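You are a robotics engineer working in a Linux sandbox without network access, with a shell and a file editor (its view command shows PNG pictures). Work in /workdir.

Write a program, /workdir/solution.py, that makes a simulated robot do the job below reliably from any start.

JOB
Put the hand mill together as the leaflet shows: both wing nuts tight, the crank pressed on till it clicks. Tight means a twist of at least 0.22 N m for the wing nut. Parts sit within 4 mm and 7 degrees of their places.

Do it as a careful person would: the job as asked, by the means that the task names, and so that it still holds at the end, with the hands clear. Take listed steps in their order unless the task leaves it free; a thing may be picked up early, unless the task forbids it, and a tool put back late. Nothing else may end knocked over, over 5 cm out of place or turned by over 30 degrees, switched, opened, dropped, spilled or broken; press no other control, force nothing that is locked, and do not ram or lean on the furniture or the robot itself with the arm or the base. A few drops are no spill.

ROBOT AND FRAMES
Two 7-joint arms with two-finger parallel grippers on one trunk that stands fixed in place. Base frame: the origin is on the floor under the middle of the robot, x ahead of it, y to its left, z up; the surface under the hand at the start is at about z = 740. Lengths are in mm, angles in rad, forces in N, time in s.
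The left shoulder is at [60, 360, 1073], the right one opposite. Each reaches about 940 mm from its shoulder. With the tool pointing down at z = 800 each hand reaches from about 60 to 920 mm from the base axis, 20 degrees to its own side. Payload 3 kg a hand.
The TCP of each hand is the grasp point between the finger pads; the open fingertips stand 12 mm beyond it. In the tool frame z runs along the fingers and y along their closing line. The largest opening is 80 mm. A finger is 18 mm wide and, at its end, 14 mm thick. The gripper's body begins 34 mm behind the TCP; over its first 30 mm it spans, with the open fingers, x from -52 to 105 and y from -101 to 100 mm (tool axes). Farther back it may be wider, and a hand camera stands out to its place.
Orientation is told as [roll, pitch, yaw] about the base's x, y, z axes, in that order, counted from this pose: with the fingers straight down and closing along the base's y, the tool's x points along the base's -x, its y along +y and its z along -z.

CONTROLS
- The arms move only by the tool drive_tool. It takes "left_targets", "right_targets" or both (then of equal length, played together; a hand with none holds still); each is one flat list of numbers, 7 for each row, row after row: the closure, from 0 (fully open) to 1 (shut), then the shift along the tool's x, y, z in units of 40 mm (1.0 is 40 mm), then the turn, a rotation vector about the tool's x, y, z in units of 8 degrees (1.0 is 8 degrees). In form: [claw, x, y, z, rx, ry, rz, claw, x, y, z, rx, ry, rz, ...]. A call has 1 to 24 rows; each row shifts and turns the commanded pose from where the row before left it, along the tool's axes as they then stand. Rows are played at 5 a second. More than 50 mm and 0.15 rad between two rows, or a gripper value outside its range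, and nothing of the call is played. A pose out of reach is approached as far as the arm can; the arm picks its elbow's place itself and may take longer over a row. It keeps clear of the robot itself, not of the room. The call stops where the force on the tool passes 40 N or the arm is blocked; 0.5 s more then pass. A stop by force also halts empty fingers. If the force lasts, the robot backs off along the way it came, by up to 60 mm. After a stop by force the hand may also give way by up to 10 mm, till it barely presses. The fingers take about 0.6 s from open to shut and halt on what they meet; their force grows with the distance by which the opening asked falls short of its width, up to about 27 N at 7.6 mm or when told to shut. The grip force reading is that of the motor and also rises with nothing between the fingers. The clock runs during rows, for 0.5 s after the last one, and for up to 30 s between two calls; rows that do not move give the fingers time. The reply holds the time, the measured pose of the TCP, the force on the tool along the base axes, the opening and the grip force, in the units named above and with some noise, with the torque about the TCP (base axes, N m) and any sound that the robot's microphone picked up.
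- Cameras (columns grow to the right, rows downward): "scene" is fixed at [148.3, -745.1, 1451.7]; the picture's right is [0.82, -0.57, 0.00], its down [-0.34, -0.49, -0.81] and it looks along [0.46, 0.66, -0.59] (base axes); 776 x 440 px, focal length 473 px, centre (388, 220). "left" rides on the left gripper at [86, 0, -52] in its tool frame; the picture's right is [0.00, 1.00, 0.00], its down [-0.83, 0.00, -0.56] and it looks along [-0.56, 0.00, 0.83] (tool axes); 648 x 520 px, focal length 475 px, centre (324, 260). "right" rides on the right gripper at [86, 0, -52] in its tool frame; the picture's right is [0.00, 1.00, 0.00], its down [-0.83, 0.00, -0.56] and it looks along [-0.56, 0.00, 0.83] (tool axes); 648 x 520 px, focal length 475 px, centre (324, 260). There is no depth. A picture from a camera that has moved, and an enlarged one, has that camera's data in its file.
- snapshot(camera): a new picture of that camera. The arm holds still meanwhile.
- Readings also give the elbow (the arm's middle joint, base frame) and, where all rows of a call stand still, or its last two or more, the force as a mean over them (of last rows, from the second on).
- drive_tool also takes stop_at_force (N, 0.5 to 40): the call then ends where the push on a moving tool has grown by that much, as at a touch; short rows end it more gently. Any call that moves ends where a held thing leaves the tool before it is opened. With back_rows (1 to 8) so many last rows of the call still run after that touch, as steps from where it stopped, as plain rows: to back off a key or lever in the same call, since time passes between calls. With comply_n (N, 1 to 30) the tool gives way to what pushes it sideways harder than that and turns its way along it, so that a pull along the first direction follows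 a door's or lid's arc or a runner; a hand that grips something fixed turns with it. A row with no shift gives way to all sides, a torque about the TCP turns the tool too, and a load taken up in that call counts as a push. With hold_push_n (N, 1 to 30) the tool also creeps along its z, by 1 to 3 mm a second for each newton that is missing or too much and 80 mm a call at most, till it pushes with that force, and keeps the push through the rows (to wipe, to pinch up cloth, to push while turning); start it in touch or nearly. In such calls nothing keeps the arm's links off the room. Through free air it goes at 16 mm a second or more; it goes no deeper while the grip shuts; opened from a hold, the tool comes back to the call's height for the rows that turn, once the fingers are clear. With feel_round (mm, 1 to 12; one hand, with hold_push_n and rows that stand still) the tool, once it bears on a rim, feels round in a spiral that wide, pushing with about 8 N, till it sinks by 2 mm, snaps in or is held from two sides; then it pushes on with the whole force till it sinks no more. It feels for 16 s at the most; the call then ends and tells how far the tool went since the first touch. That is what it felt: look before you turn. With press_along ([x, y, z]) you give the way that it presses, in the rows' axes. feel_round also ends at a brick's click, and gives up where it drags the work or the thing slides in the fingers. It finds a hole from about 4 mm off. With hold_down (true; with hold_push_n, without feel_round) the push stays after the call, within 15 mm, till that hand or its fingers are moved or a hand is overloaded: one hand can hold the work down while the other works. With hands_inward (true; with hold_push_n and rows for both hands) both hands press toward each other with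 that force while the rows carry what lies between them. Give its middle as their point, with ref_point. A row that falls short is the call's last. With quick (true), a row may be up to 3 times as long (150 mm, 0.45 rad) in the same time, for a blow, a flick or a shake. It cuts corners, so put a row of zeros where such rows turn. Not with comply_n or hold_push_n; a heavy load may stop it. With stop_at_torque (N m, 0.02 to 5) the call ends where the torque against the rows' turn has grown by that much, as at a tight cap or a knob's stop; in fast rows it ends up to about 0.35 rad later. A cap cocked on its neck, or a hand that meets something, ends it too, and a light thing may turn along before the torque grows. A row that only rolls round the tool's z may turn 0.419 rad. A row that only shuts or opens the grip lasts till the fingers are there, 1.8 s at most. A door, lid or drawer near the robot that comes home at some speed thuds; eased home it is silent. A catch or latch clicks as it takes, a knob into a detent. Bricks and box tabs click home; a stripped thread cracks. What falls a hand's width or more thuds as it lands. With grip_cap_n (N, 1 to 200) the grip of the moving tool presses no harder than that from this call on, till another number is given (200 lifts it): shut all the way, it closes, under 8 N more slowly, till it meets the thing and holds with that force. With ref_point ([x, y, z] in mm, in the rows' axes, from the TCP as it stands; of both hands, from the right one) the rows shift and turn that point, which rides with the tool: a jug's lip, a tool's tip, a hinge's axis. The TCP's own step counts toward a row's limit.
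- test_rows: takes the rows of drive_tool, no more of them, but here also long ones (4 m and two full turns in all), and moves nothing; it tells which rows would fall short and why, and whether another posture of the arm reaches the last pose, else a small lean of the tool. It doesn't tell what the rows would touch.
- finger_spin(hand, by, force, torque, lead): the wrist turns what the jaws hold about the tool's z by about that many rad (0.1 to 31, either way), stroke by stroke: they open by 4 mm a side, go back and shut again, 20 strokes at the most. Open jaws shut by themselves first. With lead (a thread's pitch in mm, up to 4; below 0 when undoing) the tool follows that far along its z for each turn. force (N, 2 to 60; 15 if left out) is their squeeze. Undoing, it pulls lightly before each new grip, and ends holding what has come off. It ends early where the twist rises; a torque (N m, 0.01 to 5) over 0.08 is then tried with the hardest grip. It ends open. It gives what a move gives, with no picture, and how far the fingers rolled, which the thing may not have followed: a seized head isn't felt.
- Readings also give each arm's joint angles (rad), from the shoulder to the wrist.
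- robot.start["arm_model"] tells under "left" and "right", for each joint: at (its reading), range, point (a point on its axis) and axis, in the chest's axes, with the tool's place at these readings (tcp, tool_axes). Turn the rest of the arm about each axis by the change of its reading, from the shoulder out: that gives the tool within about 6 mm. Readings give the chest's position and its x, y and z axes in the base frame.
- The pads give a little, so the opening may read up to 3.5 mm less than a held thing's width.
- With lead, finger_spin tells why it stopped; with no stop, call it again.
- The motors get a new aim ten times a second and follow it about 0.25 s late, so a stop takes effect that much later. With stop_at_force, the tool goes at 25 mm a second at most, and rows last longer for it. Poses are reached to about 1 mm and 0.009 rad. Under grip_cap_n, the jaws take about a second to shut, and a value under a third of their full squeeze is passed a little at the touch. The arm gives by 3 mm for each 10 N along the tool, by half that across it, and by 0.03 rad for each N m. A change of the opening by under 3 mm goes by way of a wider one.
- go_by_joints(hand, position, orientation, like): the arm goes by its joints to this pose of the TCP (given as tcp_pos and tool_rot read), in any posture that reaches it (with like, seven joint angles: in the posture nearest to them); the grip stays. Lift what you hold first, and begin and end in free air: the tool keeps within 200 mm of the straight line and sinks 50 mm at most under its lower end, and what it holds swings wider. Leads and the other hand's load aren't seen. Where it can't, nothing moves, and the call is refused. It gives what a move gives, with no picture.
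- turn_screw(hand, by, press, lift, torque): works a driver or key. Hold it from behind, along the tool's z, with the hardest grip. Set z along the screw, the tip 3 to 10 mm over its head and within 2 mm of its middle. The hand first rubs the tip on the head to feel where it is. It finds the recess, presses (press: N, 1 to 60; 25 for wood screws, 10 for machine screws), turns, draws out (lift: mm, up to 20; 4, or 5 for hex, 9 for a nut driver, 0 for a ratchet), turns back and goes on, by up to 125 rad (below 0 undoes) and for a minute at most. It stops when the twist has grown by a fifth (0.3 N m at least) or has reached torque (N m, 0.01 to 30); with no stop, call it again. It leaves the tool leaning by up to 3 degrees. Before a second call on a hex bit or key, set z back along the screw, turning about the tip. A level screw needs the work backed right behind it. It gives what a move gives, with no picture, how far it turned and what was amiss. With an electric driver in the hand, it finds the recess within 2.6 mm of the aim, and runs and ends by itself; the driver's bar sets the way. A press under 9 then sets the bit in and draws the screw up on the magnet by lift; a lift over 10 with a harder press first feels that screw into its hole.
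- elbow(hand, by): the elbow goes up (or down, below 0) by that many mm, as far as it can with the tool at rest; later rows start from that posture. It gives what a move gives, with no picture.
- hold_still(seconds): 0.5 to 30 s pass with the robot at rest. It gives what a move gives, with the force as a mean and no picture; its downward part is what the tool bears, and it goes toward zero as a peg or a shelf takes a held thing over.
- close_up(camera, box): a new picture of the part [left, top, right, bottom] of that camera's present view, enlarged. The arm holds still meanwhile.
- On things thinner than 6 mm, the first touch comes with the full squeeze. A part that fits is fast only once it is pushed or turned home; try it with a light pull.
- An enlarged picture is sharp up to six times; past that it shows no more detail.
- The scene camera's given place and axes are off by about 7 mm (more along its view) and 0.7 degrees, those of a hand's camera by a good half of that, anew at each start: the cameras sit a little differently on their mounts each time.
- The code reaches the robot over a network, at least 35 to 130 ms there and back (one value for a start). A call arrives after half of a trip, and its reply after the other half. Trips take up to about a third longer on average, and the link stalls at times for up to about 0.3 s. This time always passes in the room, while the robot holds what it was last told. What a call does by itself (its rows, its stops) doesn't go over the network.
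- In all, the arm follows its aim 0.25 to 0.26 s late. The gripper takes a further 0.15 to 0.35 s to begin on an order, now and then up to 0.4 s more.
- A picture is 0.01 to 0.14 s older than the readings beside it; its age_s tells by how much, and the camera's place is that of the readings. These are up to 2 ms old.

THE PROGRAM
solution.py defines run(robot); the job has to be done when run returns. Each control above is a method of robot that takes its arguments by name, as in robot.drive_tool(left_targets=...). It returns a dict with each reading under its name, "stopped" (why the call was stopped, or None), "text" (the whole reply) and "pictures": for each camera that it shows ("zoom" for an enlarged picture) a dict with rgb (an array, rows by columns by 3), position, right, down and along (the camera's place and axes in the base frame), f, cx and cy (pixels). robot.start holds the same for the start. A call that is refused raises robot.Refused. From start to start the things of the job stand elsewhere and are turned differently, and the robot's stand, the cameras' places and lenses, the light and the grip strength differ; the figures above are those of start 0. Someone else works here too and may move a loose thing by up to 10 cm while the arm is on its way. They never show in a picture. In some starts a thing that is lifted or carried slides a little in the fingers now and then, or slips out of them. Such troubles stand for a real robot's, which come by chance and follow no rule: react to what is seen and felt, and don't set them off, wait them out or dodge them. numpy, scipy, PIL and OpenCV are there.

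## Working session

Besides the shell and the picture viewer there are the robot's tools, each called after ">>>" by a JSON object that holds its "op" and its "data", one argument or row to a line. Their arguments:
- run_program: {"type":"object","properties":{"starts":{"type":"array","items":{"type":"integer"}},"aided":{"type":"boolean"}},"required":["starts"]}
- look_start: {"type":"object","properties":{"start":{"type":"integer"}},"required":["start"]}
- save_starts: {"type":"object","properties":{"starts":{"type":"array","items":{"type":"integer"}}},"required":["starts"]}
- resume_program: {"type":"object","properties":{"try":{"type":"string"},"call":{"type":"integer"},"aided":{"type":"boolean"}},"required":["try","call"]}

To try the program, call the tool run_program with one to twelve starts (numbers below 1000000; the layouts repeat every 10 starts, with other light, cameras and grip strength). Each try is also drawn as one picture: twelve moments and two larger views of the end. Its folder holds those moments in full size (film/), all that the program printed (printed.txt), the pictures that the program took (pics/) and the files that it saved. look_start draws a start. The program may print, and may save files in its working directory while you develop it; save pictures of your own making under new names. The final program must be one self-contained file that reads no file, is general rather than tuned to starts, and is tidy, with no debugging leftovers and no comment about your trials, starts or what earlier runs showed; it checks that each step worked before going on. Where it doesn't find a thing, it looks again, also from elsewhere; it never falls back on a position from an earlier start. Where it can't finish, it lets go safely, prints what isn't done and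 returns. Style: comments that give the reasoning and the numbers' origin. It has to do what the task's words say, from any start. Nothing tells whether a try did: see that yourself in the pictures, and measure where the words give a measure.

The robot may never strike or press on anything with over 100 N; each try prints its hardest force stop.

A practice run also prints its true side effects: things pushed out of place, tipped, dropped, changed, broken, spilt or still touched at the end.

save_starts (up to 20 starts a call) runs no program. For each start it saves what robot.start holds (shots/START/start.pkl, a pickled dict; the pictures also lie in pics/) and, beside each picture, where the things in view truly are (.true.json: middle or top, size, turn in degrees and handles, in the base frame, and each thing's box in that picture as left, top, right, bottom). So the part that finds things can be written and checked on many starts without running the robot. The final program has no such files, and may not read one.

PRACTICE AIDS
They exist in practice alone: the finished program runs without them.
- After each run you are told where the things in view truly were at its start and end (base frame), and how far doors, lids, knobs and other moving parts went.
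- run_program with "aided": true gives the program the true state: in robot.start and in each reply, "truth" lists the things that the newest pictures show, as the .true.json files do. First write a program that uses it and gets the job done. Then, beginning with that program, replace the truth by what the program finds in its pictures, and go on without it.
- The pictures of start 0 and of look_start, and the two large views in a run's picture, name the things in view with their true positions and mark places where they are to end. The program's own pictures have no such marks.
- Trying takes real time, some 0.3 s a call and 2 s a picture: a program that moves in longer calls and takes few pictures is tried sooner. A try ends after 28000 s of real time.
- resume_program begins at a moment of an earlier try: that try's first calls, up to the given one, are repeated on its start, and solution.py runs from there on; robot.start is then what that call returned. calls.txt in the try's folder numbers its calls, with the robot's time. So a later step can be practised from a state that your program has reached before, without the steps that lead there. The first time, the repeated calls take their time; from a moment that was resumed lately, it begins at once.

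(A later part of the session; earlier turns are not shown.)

```bash
cd /workdir && ls && cat runs/047_start62/log.txt 2>/dev/null | tail -30; ls runs | tail -5; wc -l src/*.py; cat mk.sh; cat x_hub.py
```

```text
c1.py
dbg.py
dev.py
drops.py
e1.py
e2.py
e3.py
e4.py
e5.py
e6.py
e7.py
e8.py
e9.py
ed.py
f1.py
f2.py
f3.py
f4.py
f5.py
f6.py
f7.py
fitdev.py
kin.py
lib0.py
log.txt
m.jpg
mk.sh
mont.py
nutdrops.py
off.py
off_old.py
old_shape.py
pics
probe.py
probe_nut.py
quick.py
runs
shots
sl.py
slips.py
solution.py
src
src_027
src_033
src_040
src_045
start0
t1.py
t10.py
t11.py
t12.py
t13.py
t14.py
t15.py
t16.py
t17.py
t18.py
t19.py
t2.py
t20.py
t21.py
t22.py
t23.py
t24.py
t25.py
t3.py
t4.py
t5.py
t6.py
t7.py
t7o.py
t8.py
t9.py
tv.py
v
verbose.py
x.py
x_hub.py
xlib.py
Traceback (most recent call last):
  File "solution.py", line 1939, in run
    try: _run(_Robot(robot))
         ~~~~^^^^^^^^^^^^^^^
  File "solution.py", line 1827, in run
    job = Job(robot)
  File "solution.py", line 1886, in _i
    def _i(self, robot): _S['job'] = self; _init(self, robot)
                                           ~~~~~^^^^^^^^^^^^^
  File "solution.py", line 1117, in __init__
    self.arms = {side: Arm(robot, side, readings) for side in ("left", "right")}
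                       ~~~^^^^^^^^^^^^^^^^^^^^^^^
  File "solution.py", line 618, in __init__
    self.camera = Camera(readings["pictures"][side])
                         ~~~~~~~~~~~~~~~~~~~~^^^^^^
KeyError: 'left'

046_start62
046_start64
046_start65
046_start66
047_start62
  105 src/10_geom.py
  133 src/20_shape.py
  120 src/25_parts.py
  228 src/27_grips.py
  151 src/30_arm.py
  270 src/40_vision.py
   85 src/50_room.py
  437 src/60_bench.py
  305 src/70_job.py
 1834 total
cd /workdir; if [ "$1" = final ]; then cat src/*.py > solution.py; else cat src/*.py dbg.py $1 > solution.py; fi; python3 -c "exec(open('solution.py').read())"


def _assemble(self):
    self.mill.pose = pose((650, -30, 880)); arm = self.arms['left']; p = self.parts[2]
    def where(tag):
        v = self.look(arm); t = [t for t in _S['truth'] if 'hubbed' in t['name']]
        if not t:
            self.robot.snapshot(camera='scene'); t = [t for t in _S['truth'] if 'hubbed' in t['name']]
        t = t[0]
        print(_t(), tag, t['centre'], t['tilt'], 'w', arm.opening, 'F', arm.reading('force'), arm.tool[:3, 3], _draw(v, [], tag)); return vec(*t['centre'])
    def frame(lean):
        c = where('at'); p.pose = pose(vec(c[0], c[1], 768), turn(Z * 0) @ UPRIGHT.T)
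        level = turn(-Z * 2.9)
        return lambda x, z, l=lean: pose(vec(c[0], c[1], 740) + level @ vec(-x, 0, z), level @ turn(Y * l) @ FINGERS_DOWN)
    arm.jaws(80); arm.move(shifted(arm.tool, Z * 80))
    arm.move(pose((680, 250, 860), turn(-Z * 2.9) @ turn(Y * 0.5) @ FINGERS_DOWN))
    print('camera up?', (arm.tool[:3, 0]))
    for lean, front in EXPA:
        T = frame(lean)
        arm.jaws(80); arm.move(T(-70, 60)); arm.move(T(-50, 24.5), step=6); arm.settle(T(-50, 24.5))
        arm.move(T(-15 - front, 24.5), step=3, stop_at_force=4); where('pushed')
        arm.jaws(0, grip_cap_n=GENTLE); where('gentle')
        arm.follow([arm.tool] * 3); where('gentle2')
        if arm.opening > 60:
            arm.jaws(0, grip_cap_n=12); where('12N')
            arm.move(shifted(arm.tool, Z * 15), step=4); where('lifted'); arm.move(shifted(arm.tool, -Z * 15), step=4)
        arm.jaws(80); arm.move(backed(arm.tool, 60), step=8)
    if SCOOP:
        T = frame(0.93); arm.jaws(44)
        # TCP of a pad whose front top corner is at (x, z)
        def corner(x, z): return T(x - 15.3, z - 0.45)
        arm.move(corner(-60, 60)); arm.move(corner(-48, 16.5), step=6); arm.settle(corner(-48, 16.5))
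        arm.move(corner(-33, 16.5), step=3, stop_at_force=4); where('under')
        for a in np.linspace(0, 0.62, 6)[1:]:
            x, z = -49 * np.cos(a) + 21 * np.sin(a) + 16, 49 * np.sin(a) + 21 * np.cos(a)
            arm.move(corner(x, z - 4.5 * (1 - a / 0.62)), step=3, stop_at_force=6); where('a%.2f' % a)
        arm.move(backed(arm.tool, -29), step=3, stop_at_force=6); where('in')
        arm.shut(); where('shut')
        arm.move(shifted(arm.tool, Z * 30), step=5); where('lifted')
        arm.move(shifted(arm.tool, -Z * 30), step=5, stop_at_force=4)
Job.assemble = _assemble
Job.clear_hands = lambda self: None
```

```bash
cd /workdir && cat src/10_geom.py src/20_shape.py src/25_parts.py
```

```text
import contextlib
import copy
import functools
import itertools
import re

import cv2
import numpy as np
from scipy.spatial import cKDTree
from scipy.spatial.transform import Rotation

# ----------------------------------------------------------------------------
# Geometry.  Millimetres and radians; a pose is a 4 x 4 matrix.
# ----------------------------------------------------------------------------
X, Y, Z = np.eye(3)
ORIGIN = np.zeros(3)
FINGERS_DOWN = np.diag([-1.0, 1.0, -1.0])  # the tool's axes at roll, pitch, yaw 0


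def vec(*numbers):
    return np.array(numbers, float)


def norm(v):
    return float(np.linalg.norm(v))


def unit(v):
    v = np.asarray(v, float)
    return v / np.maximum(np.linalg.norm(v, axis=-1, keepdims=True), 1e-12)


def turn(rotvec):
    return Rotation.from_rotvec(np.array(rotvec, float)).as_matrix()


def turn_vector(matrix):
    return Rotation.from_matrix(matrix).as_rotvec()


def pose(place=ORIGIN, axes=np.eye(3)):
    T = np.eye(4)
    T[:3, :3], T[:3, 3] = axes, place
    return T


def squared_up(T):
    """T without the rounding errors that pile up in its axes."""
    return pose(T[:3, 3], turn(turn_vector(T[:3, :3])))


def inverse(T):
    return pose(-T[:3, :3].T @ T[:3, 3], T[:3, :3].T)


def apply(T, points):
    return np.asarray(points, float) @ T[:3, :3].T + T[:3, 3]


def shifted(T, by):
    return pose(T[:3, 3] + by, T[:3, :3])


def backed(tool, by):
    """The tool drawn back along its fingers."""
    return shifted(tool, -by * tool[:3, 2])


def rolled(T, angle):
    """T turned about its own y, which is the axis of the mill and of every part."""
    return T @ pose(ORIGIN, turn(Y * angle))


def distance(A, B):
    return norm(A[:3, 3] - B[:3, 3])


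def turn_between(A, B):
    return norm(turn_vector(A[:3, :3].T @ B[:3, :3]))


def angle_between(a, b):
    return float(np.arctan2(norm(np.cross(a, b)), np.dot(a, b)))


def tilt_of(T):
    """How far a part's axis is from upright."""
    return angle_between(T[:3, 1], Z)


def nudge(six):
    """The pose that shifts by six[:3] and turns by six[3:]."""
    return pose(six[:3], turn(six[3:]))


def axes_from(z, x):
    """Right-handed axes with this z and with x as near to the given one as can be."""
    z = unit(z)
    x = unit(np.asarray(x, float) - z * np.dot(x, z))
    return np.column_stack([x, np.cross(z, x), z])


def wrap(angle, period=2 * np.pi):
    return (angle + period / 2) % period - period / 2


# ----------------------------------------------------------------------------
# Shapes: turned solids and slabs, with the edges that they show to a camera.
# ----------------------------------------------------------------------------
def circle(origin, frame, radius, height, count):
    angle = np.arange(count) * 2 * np.pi / count
    return origin + np.column_stack([radius * np.cos(angle), radius * np.sin(angle), 0 * angle + height]) @ frame.T


class Shape:
    def __init__(self, colour="grey"):
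        self.cones, self.rings, self.slabs, self.lines = [], [], [], []
        self.lumps = []  # (colour, corners) of convex pieces, for silhouettes
        self.skin = np.zeros((0, 3))  # points on the surface, for clearances
        self.colour = colour

    def paint(self, colour):
        """Sets the colour of the pieces that are added next."""
        self.colour = colour
        return self

    def middle(self):
        return (self.skin.min(0) + self.skin.max(0)) / 2

    def size(self):
        return 2 * np.linalg.norm(self.skin - self.middle, axis=1).max()

    def cover(self, points):
        """Adds skin points; of those that share a 5 mm cell, one is enough."""
        points = np.vstack([self.skin, points])
        self.skin = points[np.unique(np.round(points / 5), axis=0, return_index=True)[1]]

    def turned(self, origin, axis, profile, edges=True):
        """Adds a solid of revolution; profile: (radius, height), anticlockwise round the material."""
        origin, axis, profile = vec(*origin), vec(*axis), np.array(profile, float)
        frame = axes_from(axis, X if abs(axis[0]) < 0.9 else Y)
        steps = np.diff(profile, axis=0)
        normals = unit(np.column_stack([steps[:, 1], -steps[:, 0]]))
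        for a, b, normal in zip(profile, profile[1:], normals):
            self.cones.append((origin, frame, a, b, normal, edges))
            if normal[0] > 0:
                self.lumps.append((self.colour, np.vstack([circle(origin, frame, *end, 16) for end in (a, b)])))
            self.cover(np.vstack([circle(origin, frame, r, h, int(r) + 6)
                                  for r, h in np.linspace(a, b, int(norm(b - a) / 6) + 2)]))
        closed = np.allclose(profile[0], profile[-1])
        for i in range(0 if closed else 1, len(normals)):
            # A bend of under 30 degrees shows no crease.
            if edges and profile[i, 0] > 0 and normals[i - 1] @ normals[i] < 0.87:
                self.rings.append((origin, frame, profile[i], unit(normals[i - 1] + normals[i])))
        return self

    def rod(self, origin, axis, radius, start, end, bore=0.0, edges=True):
        profile = [(bore, start), (radius, start), (radius, end), (bore, end)]
        return self.turned(origin, axis, profile + profile[:1] if bore else profile, edges)

    def slab(self, corners, thickness, edges=True):
        """Adds a convex polygon, given by its corners, drawn out to both sides."""
        corners = np.array(corners, float)
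        sides = np.roll(corners, -1, axis=0) - corners
        face = unit(np.cross(sides[0], sides[1]))
        outs, half = unit(np.cross(sides, face)), face * thickness / 2
        normals = np.vstack([outs, face, -face])
        spots = np.vstack([corners, corners[0] + half, corners[0] - half])
        self.slabs.append((normals, (normals * spots).sum(1)))
        self.lumps.append((self.colour, np.vstack([corners - half, corners + half])))
        step = max(5, np.abs(sides).max() / 20)
        rim = np.vstack([np.linspace(c, c + s, int(norm(s) / step) + 2) for c, s in zip(corners, sides)])
        inward = np.linspace(rim, corners.mean(0), int(np.abs(sides).max() / step / 2) + 1).reshape(-1, 3)
        self.cover(np.vstack([inward - half, inward + half]))
        for i, corner in enumerate(corners if edges else ()):
            self.lines.append((corner - half, corner + half, unit(outs[i - 1] + outs[i])))
            for s in (-1, 1):
                self.lines.append((corner + s * half, corner + sides[i] + s * half, unit(outs[i] + s * face)))
        return self

    def box(self, low, high, edges=True):
        (x0, y0, z0), (x1, y1, z1) = low, high
        z = (z0 + z1) / 2
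        return self.slab([(x0, y0, z), (x1, y0, z), (x1, y1, z), (x0, y1, z)], abs(z1 - z0), edges)

    def outline(self, eye, spacing):
        """Points on the creases and on the outlines seen from eye: place, tangent, outward way."""
        parts, lines = [], list(self.lines)
        for origin, frame, (r, h), out in self.rings:
            radial = circle(np.zeros(3), frame, 1, 0, max(12, int(2 * np.pi * r / spacing)))
            parts.append((origin + r * radial + h * frame[:, 2], np.cross(frame[:, 2], radial),
                          out[0] * radial + out[1] * frame[:, 2]))
        for origin, frame, a, b, normal, edges in self.cones:
            if not edges or normal[0] < 0.3:
                continue
            e = (eye - origin) @ frame
            grazing = (a[0] - normal[1] * (e[2] - a[1]) / normal[0]) / max(np.hypot(*e[:2]), 1e-6)
            for side in (-1, 1) if abs(grazing) < 1 else ():
                angle = np.arctan2(e[1], e[0]) + side * np.arccos(grazing)
                radial = frame @ vec(np.cos(angle), np.sin(angle), 0)
                lines.append((*(origin + r * radial + h * frame[:, 2] for r, h in (a, b)),
                              normal[0] * radial + normal[1] * frame[:, 2]))
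        for a, b, out in lines:
            count = int(norm(b - a) / spacing)
            if count:
                share = (np.arange(count)[:, None] + 0.5) / count
                parts.append((a + share * (b - a), np.tile(unit(b - a), (count, 1)),
                              np.tile(out, (count, 1))))
        return [np.vstack(column) for column in zip(*parts)]

    def hides(self, points, eye):
        """Which of the points have some of this shape between them and the eye."""
        hidden = np.zeros(len(points), bool)
        rays = eye - points
        with np.errstate(all="ignore"):
            for origin, frame, a, b, _, _ in self.cones:
                p, d = (points - origin) @ frame, rays @ frame
                if abs(a[1] - b[1]) < 1e-6:
                    t = (a[1] - p[:, 2]) / d[:, 2]
                    r = np.hypot(p[:, 0] + t * d[:, 0], p[:, 1] + t * d[:, 1])
                    hidden |= (t > 0) & (t < 1) & ((r - a[0]) * (r - b[0]) <= 0)
                    continue
                slope = (b[0] - a[0]) / (b[1] - a[1])
                r, dr = a[0] + slope * (p[:, 2] - a[1]), slope * d[:, 2]
                qa = d[:, 0] ** 2 + d[:, 1] ** 2 - dr ** 2
                qb = p[:, 0] * d[:, 0] + p[:, 1] * d[:, 1] - r * dr
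                root = np.sqrt(qb ** 2 - qa * (p[:, 0] ** 2 + p[:, 1] ** 2 - r ** 2))
                for t in ((-qb - root) / qa, (-qb + root) / qa):
                    h = p[:, 2] + t * d[:, 2]
                    hidden |= (t > 0) & (t < 1) & ((h - a[1]) * (h - b[1]) <= 0)
            for normals, offsets in self.slabs:
                rate = rays @ normals.T
                t = (offsets - points @ normals.T) / rate
                enter, leave = np.where(rate < 0, t, -np.inf).max(1), np.where(rate >= 0, t, np.inf).min(1)
                hidden |= (enter < leave) & (leave > 0) & (enter < 1)
        return hidden


# ----------------------------------------------------------------------------
# The mill and its parts.  Sizes were measured in enlarged pictures.
# The mill's frame lies in the middle of its flange: y along the studs, z up.
# A part's frame has y along its axis; it goes on towards -y.
# ----------------------------------------------------------------------------
AXIS_HEIGHT = 140  # of the mill's axis over the table
TABLE_EDGE = -140  # the x of the table's near edge
STUD_X = 60
NECK_Y, NECK_TOP = -48, 52.2
UPRIGHT = turn(X * np.pi / 2)  # stands a part's axis on end


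def mill_shape():
    shape = Shape().turned(ORIGIN, Y, [
        (7.3, -109.8), (15, -109.8), (15, -91.4), (26, -91.4), (26, -6), (45.8, -6), (45.8, 0),
        (19, 0), (19, -85), (7.3, -85), (7.3, -109.8)])
    shape.rod((0, NECK_Y, 0), Z, 23, 5, NECK_TOP, bore=17.3)
    for side in (-1, 1):
        shape.rod((side * STUD_X, 0, 0), Y, 3, -2, 59)
        shape.box((side * 40, -8, -11), (side * 72, -0.3, 11), edges=False)
    shape.turned((0, -39, 0), Z, [(32, -129), (18, -105), (15, -70), (19, -20)], edges=False)
    return shape.box((-45, -84, -AXIS_HEIGHT), (45, 6, -129), edges=False)


def auger_shape():
    shape = Shape().turned(ORIGIN, Y, [
        (0, 0), (3.3, 0), (5.5, 2.2), (5.5, 17.3), (6.9, 19.3), (6.9, 47), (13.9, 47), (13.9, 50), (0, 50)])
    shape.rod(ORIGIN, Y, 17, 53, 127, edges=False)  # stands for the helix, whose turn is not known
    return shape.turned(ORIGIN, Y, [(0, 127), (18, 127), (18, 130), (7.9, 130), (7.9, 163.7), (5.6, 166), (0, 166)])


def eared_shape():
    shape = Shape().rod(ORIGIN, Y, 45, -3.5, 3.5, bore=20)
    for side in (-1, 1):
        shape.rod((side * STUD_X, 0, 0), Y, 10.6, -3.5, 3.5, bore=3.5)
        shape.box((side * 40, -3.4, -6), (side * 55, 3.4, 6), edges=False)
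    return shape


def hubbed_shape():
    shape = Shape().rod(ORIGIN, Y, 44, 0, 7, bore=8.4).paint("brass")
    return shape.turned(ORIGIN, Y, [(16, 7), (16, 28), (8.4, 28), (8.4, 7)])


def bridge_shape():
    shape = Shape("red").box((-55, 31, -9), (55, 37.9, 9)).rod(ORIGIN, Y, 9, 37, 42)
    for side in (-1, 1):
        shape.rod((side * STUD_X, 0, 0), Y, 10, 0, 38, bore=3.4)
    return shape


def nut_shape():
    shape = Shape("brass").rod(ORIGIN, Y, 7.5, 0, 9.5, bore=3.3)
    for side in (-1, 1):
        wing = [(5.1, 0.5), (17.7, 9.5), (17.7, 21), (11, 21), (5.1, 9.5)]
        shape.slab([(0, y, side * r) for r, y in wing], 3.3)
    return shape


def crank_shape():
    shape = Shape().turned(ORIGIN, Y, [(0, 18), (5.8, 18), (5.8, 0), (13.2, 0), (13.2, 19), (10.3, 22), (0, 22)])
    shape.box((10, 6, -5), (98, 15, 5)).paint("wood")
    return shape.turned((95, 0, 0), Y, [(0, 15), (8.8, 15), (12.2, 29.5), (12.2, 75), (8.8, 85), (0, 85)])


def hopper_shape():
    return Shape().turned(ORIGIN, Y, [
        (14.3, 0), (16.8, 0), (16.8, 22), (54, 77.5), (54, 85), (50.4, 85), (50.4, 76), (14.3, 19), (14.3, 0)])


def leaflet_shape():
    shape = Shape().slab([(0, -211, 0), (0, 211, 0), (151, 211, 261), (151, -211, 261)], 3)
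    return shape.box((0, -211, 0), (170, 211, 2), edges=False)


def hand_boxes(opening):
    """The hand as boxes (low, high) in its tool frame: pads, fingers, body, camera, wrist."""
    gap = opening / 2
    boxes = [((-9.5, gap, -12), (9.5, gap + 14.5, 12)), ((-11, gap, -34), (11, gap + 26, -12))]
    boxes += [((x0, -y1, z0), (x1, -y0, z1)) for (x0, y0, z0), (x1, y1, z1) in boxes]
    boxes += [((-26, -101, -64), (26, 101, -35)), ((-34, -102, -105), (34, 102, -64)), ((-53, -22, -84), (0, 22, -41)),
              ((68, -20, -78), (92, 20, -41)), ((92, -20, -78), (106, 20, -52)), ((30, -10, -102), (80, 10, -58)),
              ((-46, -100, -150), (46, 100, -105)), ((-60, -60, -260), (60, 60, -150))]
    return np.array(boxes, float)


def hand_shape(opening, fingers_only=False):
    shape = Shape()
    for low, high in hand_boxes(opening)[:4 if fingers_only else None]:
        shape.box(low, high, edges=False)
    return shape


class Thing:
    """Something on the table.  Its rests are the poses it can lie in, each with the period of
    its looks as it is turned about the vertical."""

    def __init__(self, name, shape, *rests):
        self.name, self.shape, self.rests = name, shape, rests
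        self.pose = None

    @property
    def middle(self):
        return apply(self.pose, self.shape.middle)

    @property
    def bottom(self):
        return apply(self.pose, self.shape.skin)[:, 2].min()

    def at(self, T):
        """A copy at another pose."""
        other = copy.copy(self)
        other.pose = T
        return other


def resting(height, axes=np.eye(3), period=2 * np.pi):
    return pose(Z * height, axes), period
```

```bash
cd /workdir && cat src/27_grips.py src/30_arm.py
```

```text
# ----------------------------------------------------------------------------
# How each part lies, is gripped and goes on.
# ----------------------------------------------------------------------------
class Grip:
    """The tool's pose in a part's frame, with the opening to come with and the width to be met.
    The part is mounted turned by roll about its axis; with no roll the grip only serves to move it."""

    def __init__(self, place, along, camera, opening, width, cost=0.0, roll=0.0):
        self.pose = pose(place, axes_from(along, camera))
        self.opening, self.width, self.cost, self.roll = opening, width, cost, roll


def leaning(angle, towards=-Y, down=-Z):
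    return np.cos(angle) * down + np.sin(angle) * towards


def rolls(count, period=2 * np.pi):
    return [rolled(np.eye(4), angle) for angle in np.arange(count) * period / count]


BOTH = (-1, 1)


class Part(Thing):
    """A loose part.  Along its axis, counted from its home, it meets the mill at entry and is brought
    on to release (a stop up to leeway short of that will do), where the jaws open by slack.
    push is where its back is pushed home from there: (y, z, opening)."""
    side, push = "left", None
    twins = rolls(2)  # the turns that make no difference to it
    seats = rolls(1)  # the ways that it can sit on the mill
    falls = ()  # the further rests that it can come to when it falls
    tipping = ()  # pairs: let go at a tilt under the first, it comes to rest at the second
    leans = -0.64, 0.95  # beyond these the hand's camera or its body meets the table before the part does
    watch = vec(0, 55, 0), np.pi / 2, 0.65, 350  # the other hand's view: target, heading, dip, reach
    hover = 70  # from this far back the grip's place is in the middle of the hand camera's picture
    seen = 0.55  # share of its edges that must be met on the mill
    force = 5  # ends the sliding on; a good fit takes 1 to 2 N

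    def __init__(self, name, shape, home, grips, *rests):
        super().__init__(name, shape, *rests)
        itself = Room([self.at(np.eye(4))], -np.inf)
        self.home, self.grips = home, [grip for grip in grips if itself.gap(grip.pose, grip.opening) > 0.5]
        self.on_mill = self.done = False
        self.last_seen = self.taken_from = None

    def ways_to_grip(self, to_mount, table):
        """Grips, each with that one of the part's like poses to which it belongs."""
        return [(grip, self.pose @ twin) for grip in self.grips for twin in self.twins
                if grip.roll is not None or not to_mount]

    def lifted(self, tool):
        """Back along the fingers, as the mill may be right over them."""
        return backed(tool, 22)

    def tilt_at_rest(self, T):
        return next((rest for limit, rest in self.tipping if tilt_of(T) < limit), tilt_of(T))

    def to_set_down(self, hold, lay):
        """How it is to be turned when it is set down: as upright as the table lets the hand lean
        it, if that tips it over to a better rest, and else as it lay before."""
        lean = np.clip(np.arctan2(hold[0, 1], -hold[2, 1]), *self.leans)
        stood = pose(ORIGIN, turn(Y * lean) @ FINGERS_DOWN) @ hold
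        return stood if self.tipping and self.tilt_at_rest(stood) < tilt_of(lay) - 0.55 else lay

    def settled(self, T):
        """The pose that it comes to when it is let go at T."""
        fall = unit(np.cross(T[:3, 1], Z)) * (tilt_of(T) - self.tilt_at_rest(T))
        tipped = pose(T[:3, 3], turn(fall) @ T[:3, :3])
        return shifted(tipped, Z * (self.at(T).bottom - self.at(tipped).bottom))

    def lost(self):
        self.last_seen, self.pose, self.on_mill = self.at(self.pose), None, False


class Auger(Part):
    twins, entry, release, leeway, slack, push, force = rolls(24), 132, 30, 12, 14, (166, 0, 0), 8

    def __init__(self):
        # Held at its last flight, so that most of it is in the housing when the fingers get there.
        grips = [Grip((0, 118, 0), leaning(lean), Y, 60, 36, abs(lean - 0.35)) for lean in (0.2, 0.35, 0.5)]
        grips += [Grip((0, y, 1), leaning(lean), way * Y, 55, 35, 1, None)
                  for y in (70, 110) for lean in (-0.8, -0.4, 0, 0.4, 0.8) for way in BOTH]
        super().__init__("auger", auger_shape(), pose((0, -132, 0)), grips, resting(18))


def in_rack(height):
    return resting(height, turn(-Z * 0.5), 1.0)


def face_pinch(y, spot, lean, way, opening):
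    """A grip on a plate's faces, that far round from its top.  The hand has to lean to stretch
    to the rack, but the farther the spot is from the top, the more the plate is apt to swing."""
    return Grip((34 + 4 * spot) * leaning(spot, -X, Z) + Y * y, leaning(lean, X), way * X, opening, 7,
                spot - 0.3 + abs(lean - 0.7), 0 if way < 0 else None)


class Plate(Part):
    def lifted(self, tool):
        """On edge it goes straight up, out of the rack's slot."""
        return shifted(tool, Z * 25) if abs(self.pose[2, 1]) < 0.5 else super().lifted(tool)


class EaredPlate(Plate):
    # It is let go early, as the finger behind it needs room.
    entry, release, leeway, slack, push = 59.5, 36, 8, 8, (3.5, 0, 44)
    twins = [T @ pose(ORIGIN, turn(Z * flip)) for T in rolls(2) for flip in (0, np.pi)]
    falls = resting(45, turn(Y * 0.61)), resting(3.5, UPRIGHT, np.pi)  # on its rim and an ear, or flat

    def __init__(self):
        grips = [face_pinch(0, spot, lean, way, 35) for way in BOTH
                 for spot, lean in ((0.3, 0.7), (0.3, 0.3), (0.3, -0.1), (0.95, 0.55), (0.95, 1.2))]
        for spot, lean in itertools.product((0, -0.5, 0.5, -1, 1), (0, -0.45, -0.75, 0.5)):  # between bore and rim
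            out, round_ = turn(Y * spot) @ Z, turn(Y * spot) @ X
            grips.append(Grip(31.4 * out + 10 * Y, leaning(lean, round_, -Y), round_, 36, 27, 1, None if lean else np.pi))
        super().__init__("eared plate", eared_shape(), pose((0, 3.5, 0)), grips, in_rack(47.4))


class HubbedPlate(Plate):
    twins, entry, release, leeway, slack, push = rolls(24), 27, 16.5, 2.5, 5, (28, 11, 0)
    falls = resting(28, UPRIGHT.T, 0.1), resting(0, UPRIGHT, 0.1), resting(44)  # on its hub, face or rim
    tipping, leans = ((1.4, 0), (1.65, np.pi / 2), (4, np.pi)), (-0.9, 0.95)

    def __init__(self):
        grips = [face_pinch(3.5, 0.3, 0.7, way, 25) for way in BOTH]
        grips += [Grip((0, 23, 0), leaning(lean, Z, -Y), Z, 50, 32, 1, None if lean else 0) for lean in (0, -0.5, 0.55)]
        # On its hub it has to be turned over.  It is wider than the jaws, so they take it across a chord.
        grips.append(Grip((0, 3.5, 38), leaning(0.95, -Z, Y), -Y, 80, 75, 1, None))
        super().__init__("hubbed plate", hubbed_shape(), pose((0, 7, 0)), grips, in_rack(46.4))


class Bridge(Part):
    # The far boss has a long lever on the fingers, hence the low force.
    entry, release, leeway, slack, push, force = 52.5, 8, 20, 8, (42, 0, 0), 4

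    def __init__(self):
        # By a boss: behind the bar there is no room for a finger on the mill.
        grips = [Grip((side * STUD_X, 17, 5), leaning(lean), Y, 40, 19, lean + 0.2 * side)
                 for side in BOTH for lean in (0.17, 0.35, 0.5)]
        grips += [Grip((side * STUD_X, 19, 6), leaning(lean), way * Y, 36, 19, 1, None)
                  for side in BOTH for way in BOTH for lean in (-0.8, -0.5, 0, 0.5, 0.8)]
        grips += [Grip((x, 34.5, 6), leaning(lean, X), way * X, 30, 7, 1, None)
                  for x in (-30, 30) for way in BOTH for lean in (-0.8, -0.5, 0, 0.5, 0.8)]
        super().__init__("bridge", bridge_shape(), pose((0, 7, 0)), grips, resting(10))


class WingNut(Part):
    # It slides on till the thread begins, 6.5 mm from its seat; the thread's pitch is 1 mm.
    entry, release, leeway, slack, hover, force = 14.5, 3.5, 4.5, 13, 45, 4
    thread, seats = 6.5, rolls(6, np.pi)
    seen = 0.7  # a bare stud and the bridge's boss alone meet up to 0.6 of its edges
    span = 48  # the opening that lets the fingers pass its wings
    # On its hub's side, where it can roll till a wing touches; on both wings' sides or tips; leaning on one wing.
    falls = (*(resting(7.5, turn(Y * roll)) for roll in (1.23, 1.57, 1.91)),
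             resting(10.9, turn(-X * 0.47) @ turn(Y * np.pi / 2)), resting(21, UPRIGHT.T, np.pi),
             resting(5, turn(X * 0.85)))
    # Its weight, 9 mm up over a hub of radius 7.5, rights it from a tilt of up to 0.65.
    tipping = (0.65, 0), (1.8, np.pi / 2), (2.6, 2.04), (4, np.pi)

    def __init__(self, side):
        by_the_hub = Grip((0, 14, 0), -Y, Z, 30, 14)  # with the wings between the fingers
        super().__init__("wing nut", nut_shape(), pose((side * STUD_X, 45, 0)), [by_the_hub], resting(0, UPRIGHT, np.pi))
        self.watch = vec(side * STUD_X, 60, 0), np.pi / 2, 0.8, 330

    def ways_to_grip(self, to_mount, table):
        # At the table's edge a wing can hang lower than the top.
        further = () if to_mount else self.grips_all_round(floor=max(self.bottom, table))
        return super().ways_to_grip(to_mount, table) + [(grip, self.pose) for grip in further]

    def grips_all_round(self, floor):
        """It is small enough to be taken from any side, as it must be from under the mill.  As a last
        resort the hand stops short, with its camera down at the table, and the fingers' very ends take it."""
        fallen = tilt_of(self.pose) > 0.3
        skin, heading = apply(self.pose, self.shape.skin), np.arctan2(self.pose[1, 2], self.pose[0, 2])
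        stances = [*itertools.product((-0.55, -0.25, 0, 0.25, 0.5, 0.85), (0, -0.3, 0.3), [0]),
                   *itertools.product([-0.55], [0], (4, 9, 14, 19, 24))]
        for yaw, (lean, aside, short) in itertools.product(heading + np.arange(24) * np.pi / 12, stances):
            level = turn(Z * yaw)
            axes = level @ turn(Y * lean) @ turn(X * aside) @ FINGERS_DOWN
            place = vec(*self.middle[:2], floor + 15 + bool(short)) - short * level[:, 0]
            if fallen and not short:
                # The pads' lowest edge goes to the wings, one of which may lie flat on the table.
                spot = vec(*apply(self.pose, (0, 15, 0))[:2], floor + 0.5 + 20 * abs(aside))
                place = spot - axes @ vec(np.clip(-14 * lean, -7, 7), 0, 12)
            x, y, z = ((skin - place) @ axes).T
            met = y[(np.abs(x) < 8.5) & (z < 11)] if short else y
            if len(met) < 4:
                continue
            middle = (met.min() + met.max()) / 2
            tool = inverse(self.pose) @ pose(place + middle * axes[:, 1], axes)
            # Gripped askew, it turns as the fingers shut; that is harmless only round its hub.
            hub, *others = np.abs(self.pose[:3, :3].T @ level[:, 1])
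            cost = 1 + min(5 * (1 - hub), 20 * (1 - max(others))) + 3 * abs(aside) + short / 3
            if fallen:
                left = tilt_of(self.pose if short else self.to_set_down(inverse(tool), self.pose))
                cost += 6 * (max(left, 0.4) + abs(aside))
            yield Grip(tool[:3, 3], tool[:3, 2], tool[:3, 0], 2 * np.abs(y - middle).max() + 13, np.ptp(met), cost, None)


class Crank(Part):
    # Its catch takes at 5 to 10 N.  The arm, the pads and the auger give way, so it is sent well past its home.
    side, twins, entry, release, leeway, slack, force = "right", rolls(1), 18, -10, 16, 16, 14
    watch = vec(20, -140, 0), -0.84, 0.84, 380
    seats = rolls(24)

    def __init__(self):
        # By the handle, whichever side is up.  The lean keeps the hand off the crank's arm when that hangs down.
        grips = [Grip((95, 58, 4 * up), leaning(0.42, down=-up * Z), Y, 45, 23.5, 0, roll)
                 for up, roll in ((1, 0), (-1, np.pi))]
        grips += [Grip((x, 10.5, 3 * up), leaning(lean, X, -up * Z), way * X, 35, 9, 1, None)
                  for x in (45, 65) for up in BOTH for way in BOTH for lean in (-0.8, -0.4, 0, 0.4, 0.8)]
        super().__init__("crank", crank_shape(), pose((0, -114, 0), turn(Z * np.pi)), grips,
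                         resting(12.7), resting(12.7, turn(Y * np.pi)))


class Hopper(Part):
    side, twins, entry, release, leeway, slack = "right", rolls(24), 25.5, 0, 8, 17
    watch = vec(0, NECK_Y, 60), -0.97, 0.65, 330
    seats = [np.eye(4), *(T @ pose((0, 0, -4), turn(X * 0.5)) for T in rolls(8))]  # home, or caught askew in the neck
    falls = resting(15.1, turn(X * 0.447)), resting(85, UPRIGHT.T, 0.1)  # on its side or its mouth
    tipping = (0.25, 0), (2.0, 1.124), (4, np.pi)

    def __init__(self):
        # Its mouth is wider than the jaws, so it is pinched at the rim; on its side, also by the spout.
        grips = [Grip((0, 88, 52), -Y, -way * X, 20, 3.2, 0.2 * (way < 0)) for way in (1, -1)]
        grips += [Grip((0, 8, 6), leaning(lean, Y), way * Y, 50, 33.6, 1, None) for lean in (0.1, 0.3, 0.45) for way in BOTH]
        grips += [Grip((0, 90, 52), leaning(side * 0.6, X, -Y), way * X, 20, 3.2, 2, None) for side in BOTH for way in BOTH]
        super().__init__("hopper", hopper_shape(), pose((0, NECK_Y, 26.5), UPRIGHT), grips, resting(0, UPRIGHT, 0.1))

# ----------------------------------------------------------------------------
# The arms.
# ----------------------------------------------------------------------------
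EMPTY = 1.5  # jaws shut on nothing read under this; the thinnest grip, on the hopper's rim, reads 3
GENTLE = 5  # N of grip; under 8 the jaws also close slowly
REACH = 719  # from the shoulder to the wrist at most, by the arm's model


class Setback(Exception):
    """A step did not work out; it may be tried again."""


def swing_and_twist(axes, middle):
    """Splits tool axes into a lean away from straight down and a yaw within pi of middle."""
    lean = np.cross(-Z, axes[:, 2])
    lean = unit(lean) * np.arctan2(norm(lean), -axes[2, 2])
    flat = turn(-lean) @ axes @ FINGERS_DOWN
    return lean, middle + wrap(np.arctan2(flat[1, 0], flat[0, 0]) - middle)


def hand_axes(lean, yaw):
    return turn(lean) @ turn(Z * yaw) @ FINGERS_DOWN


class Arm:
    def __init__(self, robot, side, readings):
        self.robot, self.side, self.readings = robot, side, readings
        self.sign = 1 if side == "left" else -1
        self.easy_yaw = -1.1 * self.sign  # the last joint's range reaches 2.6 rad to both sides of it
        self.shoulder = readings["chest position"] + vec(*readings["arm_model"][side]["point"][0]) @ readings["chest axes"]
        self.camera = Camera(readings["pictures"][side])
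        self.closure = 1 - min(self.opening, 80) / 80
        self.held = self.grip = self.hold = None  # a part, the grip on it, its pose in the tool frame
        self.heard = ""

    def reading(self, name):
        return np.array(self.readings[f"{self.side}_{name}"], float)

    @property
    def tool(self):
        axes = Rotation.from_euler("xyz", self.reading("tool_rot")).as_matrix() @ FINGERS_DOWN
        return pose(self.reading("tcp_pos"), axes)

    @property
    def opening(self):
        return float(self.reading("opening"))

    def carrying(self, T):
        """The tool's pose that has the held part at T."""
        return T @ inverse(self.hold)

    def wrist(self, tool):
        """The wrist's bend lies 207 mm behind the TCP and 88 mm to the side where the arm comes from."""
        return apply(pose(backed(tool, 207)[:3, 3], axes_from(tool[:3, 2], self.shoulder - tool[:3, 3])), X * 88)

    def stretch(self, tool):
        return norm(self.wrist(tool) - self.shoulder)

    def forearm(self, tool):
        """The middles of balls that cover the wrist's housing, which bulges to one side, and the
        forearm.  That is taken to point at the shoulder; with the elbow up it is higher."""
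        wrist = self.wrist(tool)
        aside, back = unit(np.cross(wrist - tool[:3, 3], tool[:3, 2])), unit(self.shoulder - wrist)
        return wrist + np.array([(0, 0), (75, 0), (75, 100), (60, 170), (0, 260)]) @ [aside, back]

    def strain(self, tool):
        """How awkward a pose is: by its lean, the last joint's range and the stretch."""
        lean, yaw = swing_and_twist(tool[:3, :3], self.easy_yaw)
        return norm(lean) / 2 + 3 * max(abs(yaw - self.easy_yaw) - 2.4, 0) + max(self.stretch(tool) - 690, 0) / 20

    def numbers(self, poses):
        steps = [inverse(a) @ b for a, b in zip(poses, poses[1:])]
        return [float(n) for step in steps
                for n in (self.closure, *step[:3, 3] / 40, *turn_vector(step[:3, :3]) / np.radians(8))]

    def follow(self, poses, **options):
        """Plays one row for each pose; False if it was stopped on the way."""
        numbers = self.numbers([self.tool, *poses])
        for first in range(0, len(numbers), 24 * 7):
            reply = self.robot.drive_tool(**{f"{self.side}_targets": numbers[first:first + 24 * 7]}, **options)
            self.readings.update(reply)
            self.heard += " ".join(re.findall("heard: .*", reply["text"]))
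            if self.held:
                self.held.pose = self.tool @ self.hold
                if self.opening < EMPTY or "left the tool" in (reply["stopped"] or ""):
                    part, self.held = self.held, None
                    part.lost()
                    raise Setback(f"the {part.name} slipped out of the fingers")
            if reply["stopped"]:
                return False
        return True

    def path(self, goals, step):
        """Poses along straight lines through the goals.  Lean and yaw are blended each by itself:
        the shortest turn between two poses can lead through the wrist's stretched position."""
        poses = []
        for start, goal in zip([self.tool, *goals], goals):
            (lean0, yaw0), (lean1, yaw1) = (swing_and_twist(T[:3, :3], self.easy_yaw) for T in (start, goal))
            if abs(wrap(yaw1 - yaw0)) < 0.6:
                yaw1 = yaw0 + wrap(yaw1 - yaw0)
            way = goal[:3, 3] - start[:3, 3]
            if not norm(way) < 2000:
                raise Setback("a goal lies far beyond the arm's reach")
            count = int(np.ceil(max(norm(way) / step, np.hypot(norm(lean1 - lean0), yaw1 - yaw0) / 0.11) - 1e-6))
            poses += [pose(start[:3, 3] + s * way, hand_axes(lean0 + s * (lean1 - lean0), yaw0 + s * (yaw1 - yaw0)))
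                      for s in np.arange(1, count + 1) / max(count, 1)]
        return poses

    def reaches(self, poses):
        some = poses[::-int(np.ceil(len(poses) / 24))][::-1]
        reply = self.robot.test_rows(**{f"{self.side}_targets": self.numbers([self.tool, *some])})
        return "every row is in reach" in reply["text"]

    def move(self, *goals, step=15, **options):
        return self.follow(self.path(goals, step), **options)

    def settle(self, goal, near=0.4):
        """The arm lands about 1 mm and 0.005 rad off its aim, so the rest is made up by the reading."""
        for _ in range(5):
            error = inverse(self.tool) @ goal
            shift, twist = error[:3, 3], turn_vector(error[:3, :3])
            better = self.tool @ nudge(np.r_[0.8 * shift, 0.7 * twist * (norm(twist) > 0.004)])
            if (norm(shift) < near and norm(twist) < 0.006) or not self.move(better, step=5, stop_at_force=6):
                break

    def jaws(self, opening, **options):
        self.closure = 1 - opening / 80
        self.follow([self.tool], **options)

    def shut(self):
        """Gently at first, so that a thing that lies askew is turned and not flicked away.  False if
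        that lifts the hand: then a finger has ridden up on the thing."""
        self.jaws(0, grip_cap_n=GENTLE)
        if self.reading("force")[2] > 3.5:
            return False
        self.jaws(0, grip_cap_n=200)
        return True

    def force(self):
        """The force on the tool, as a mean over three rows at rest."""
        self.follow([self.tool] * 3)
        return self.reading("force")

    def twist(self, axis):
        """The torque on the tool about an axis; one reading is noisy by 0.025 N m."""
        torques = [self.reading("torque") @ axis]
        for _ in range(3):
            self.follow([self.tool])
            torques.append(self.reading("torque") @ axis)
        return float(np.mean(torques))
```

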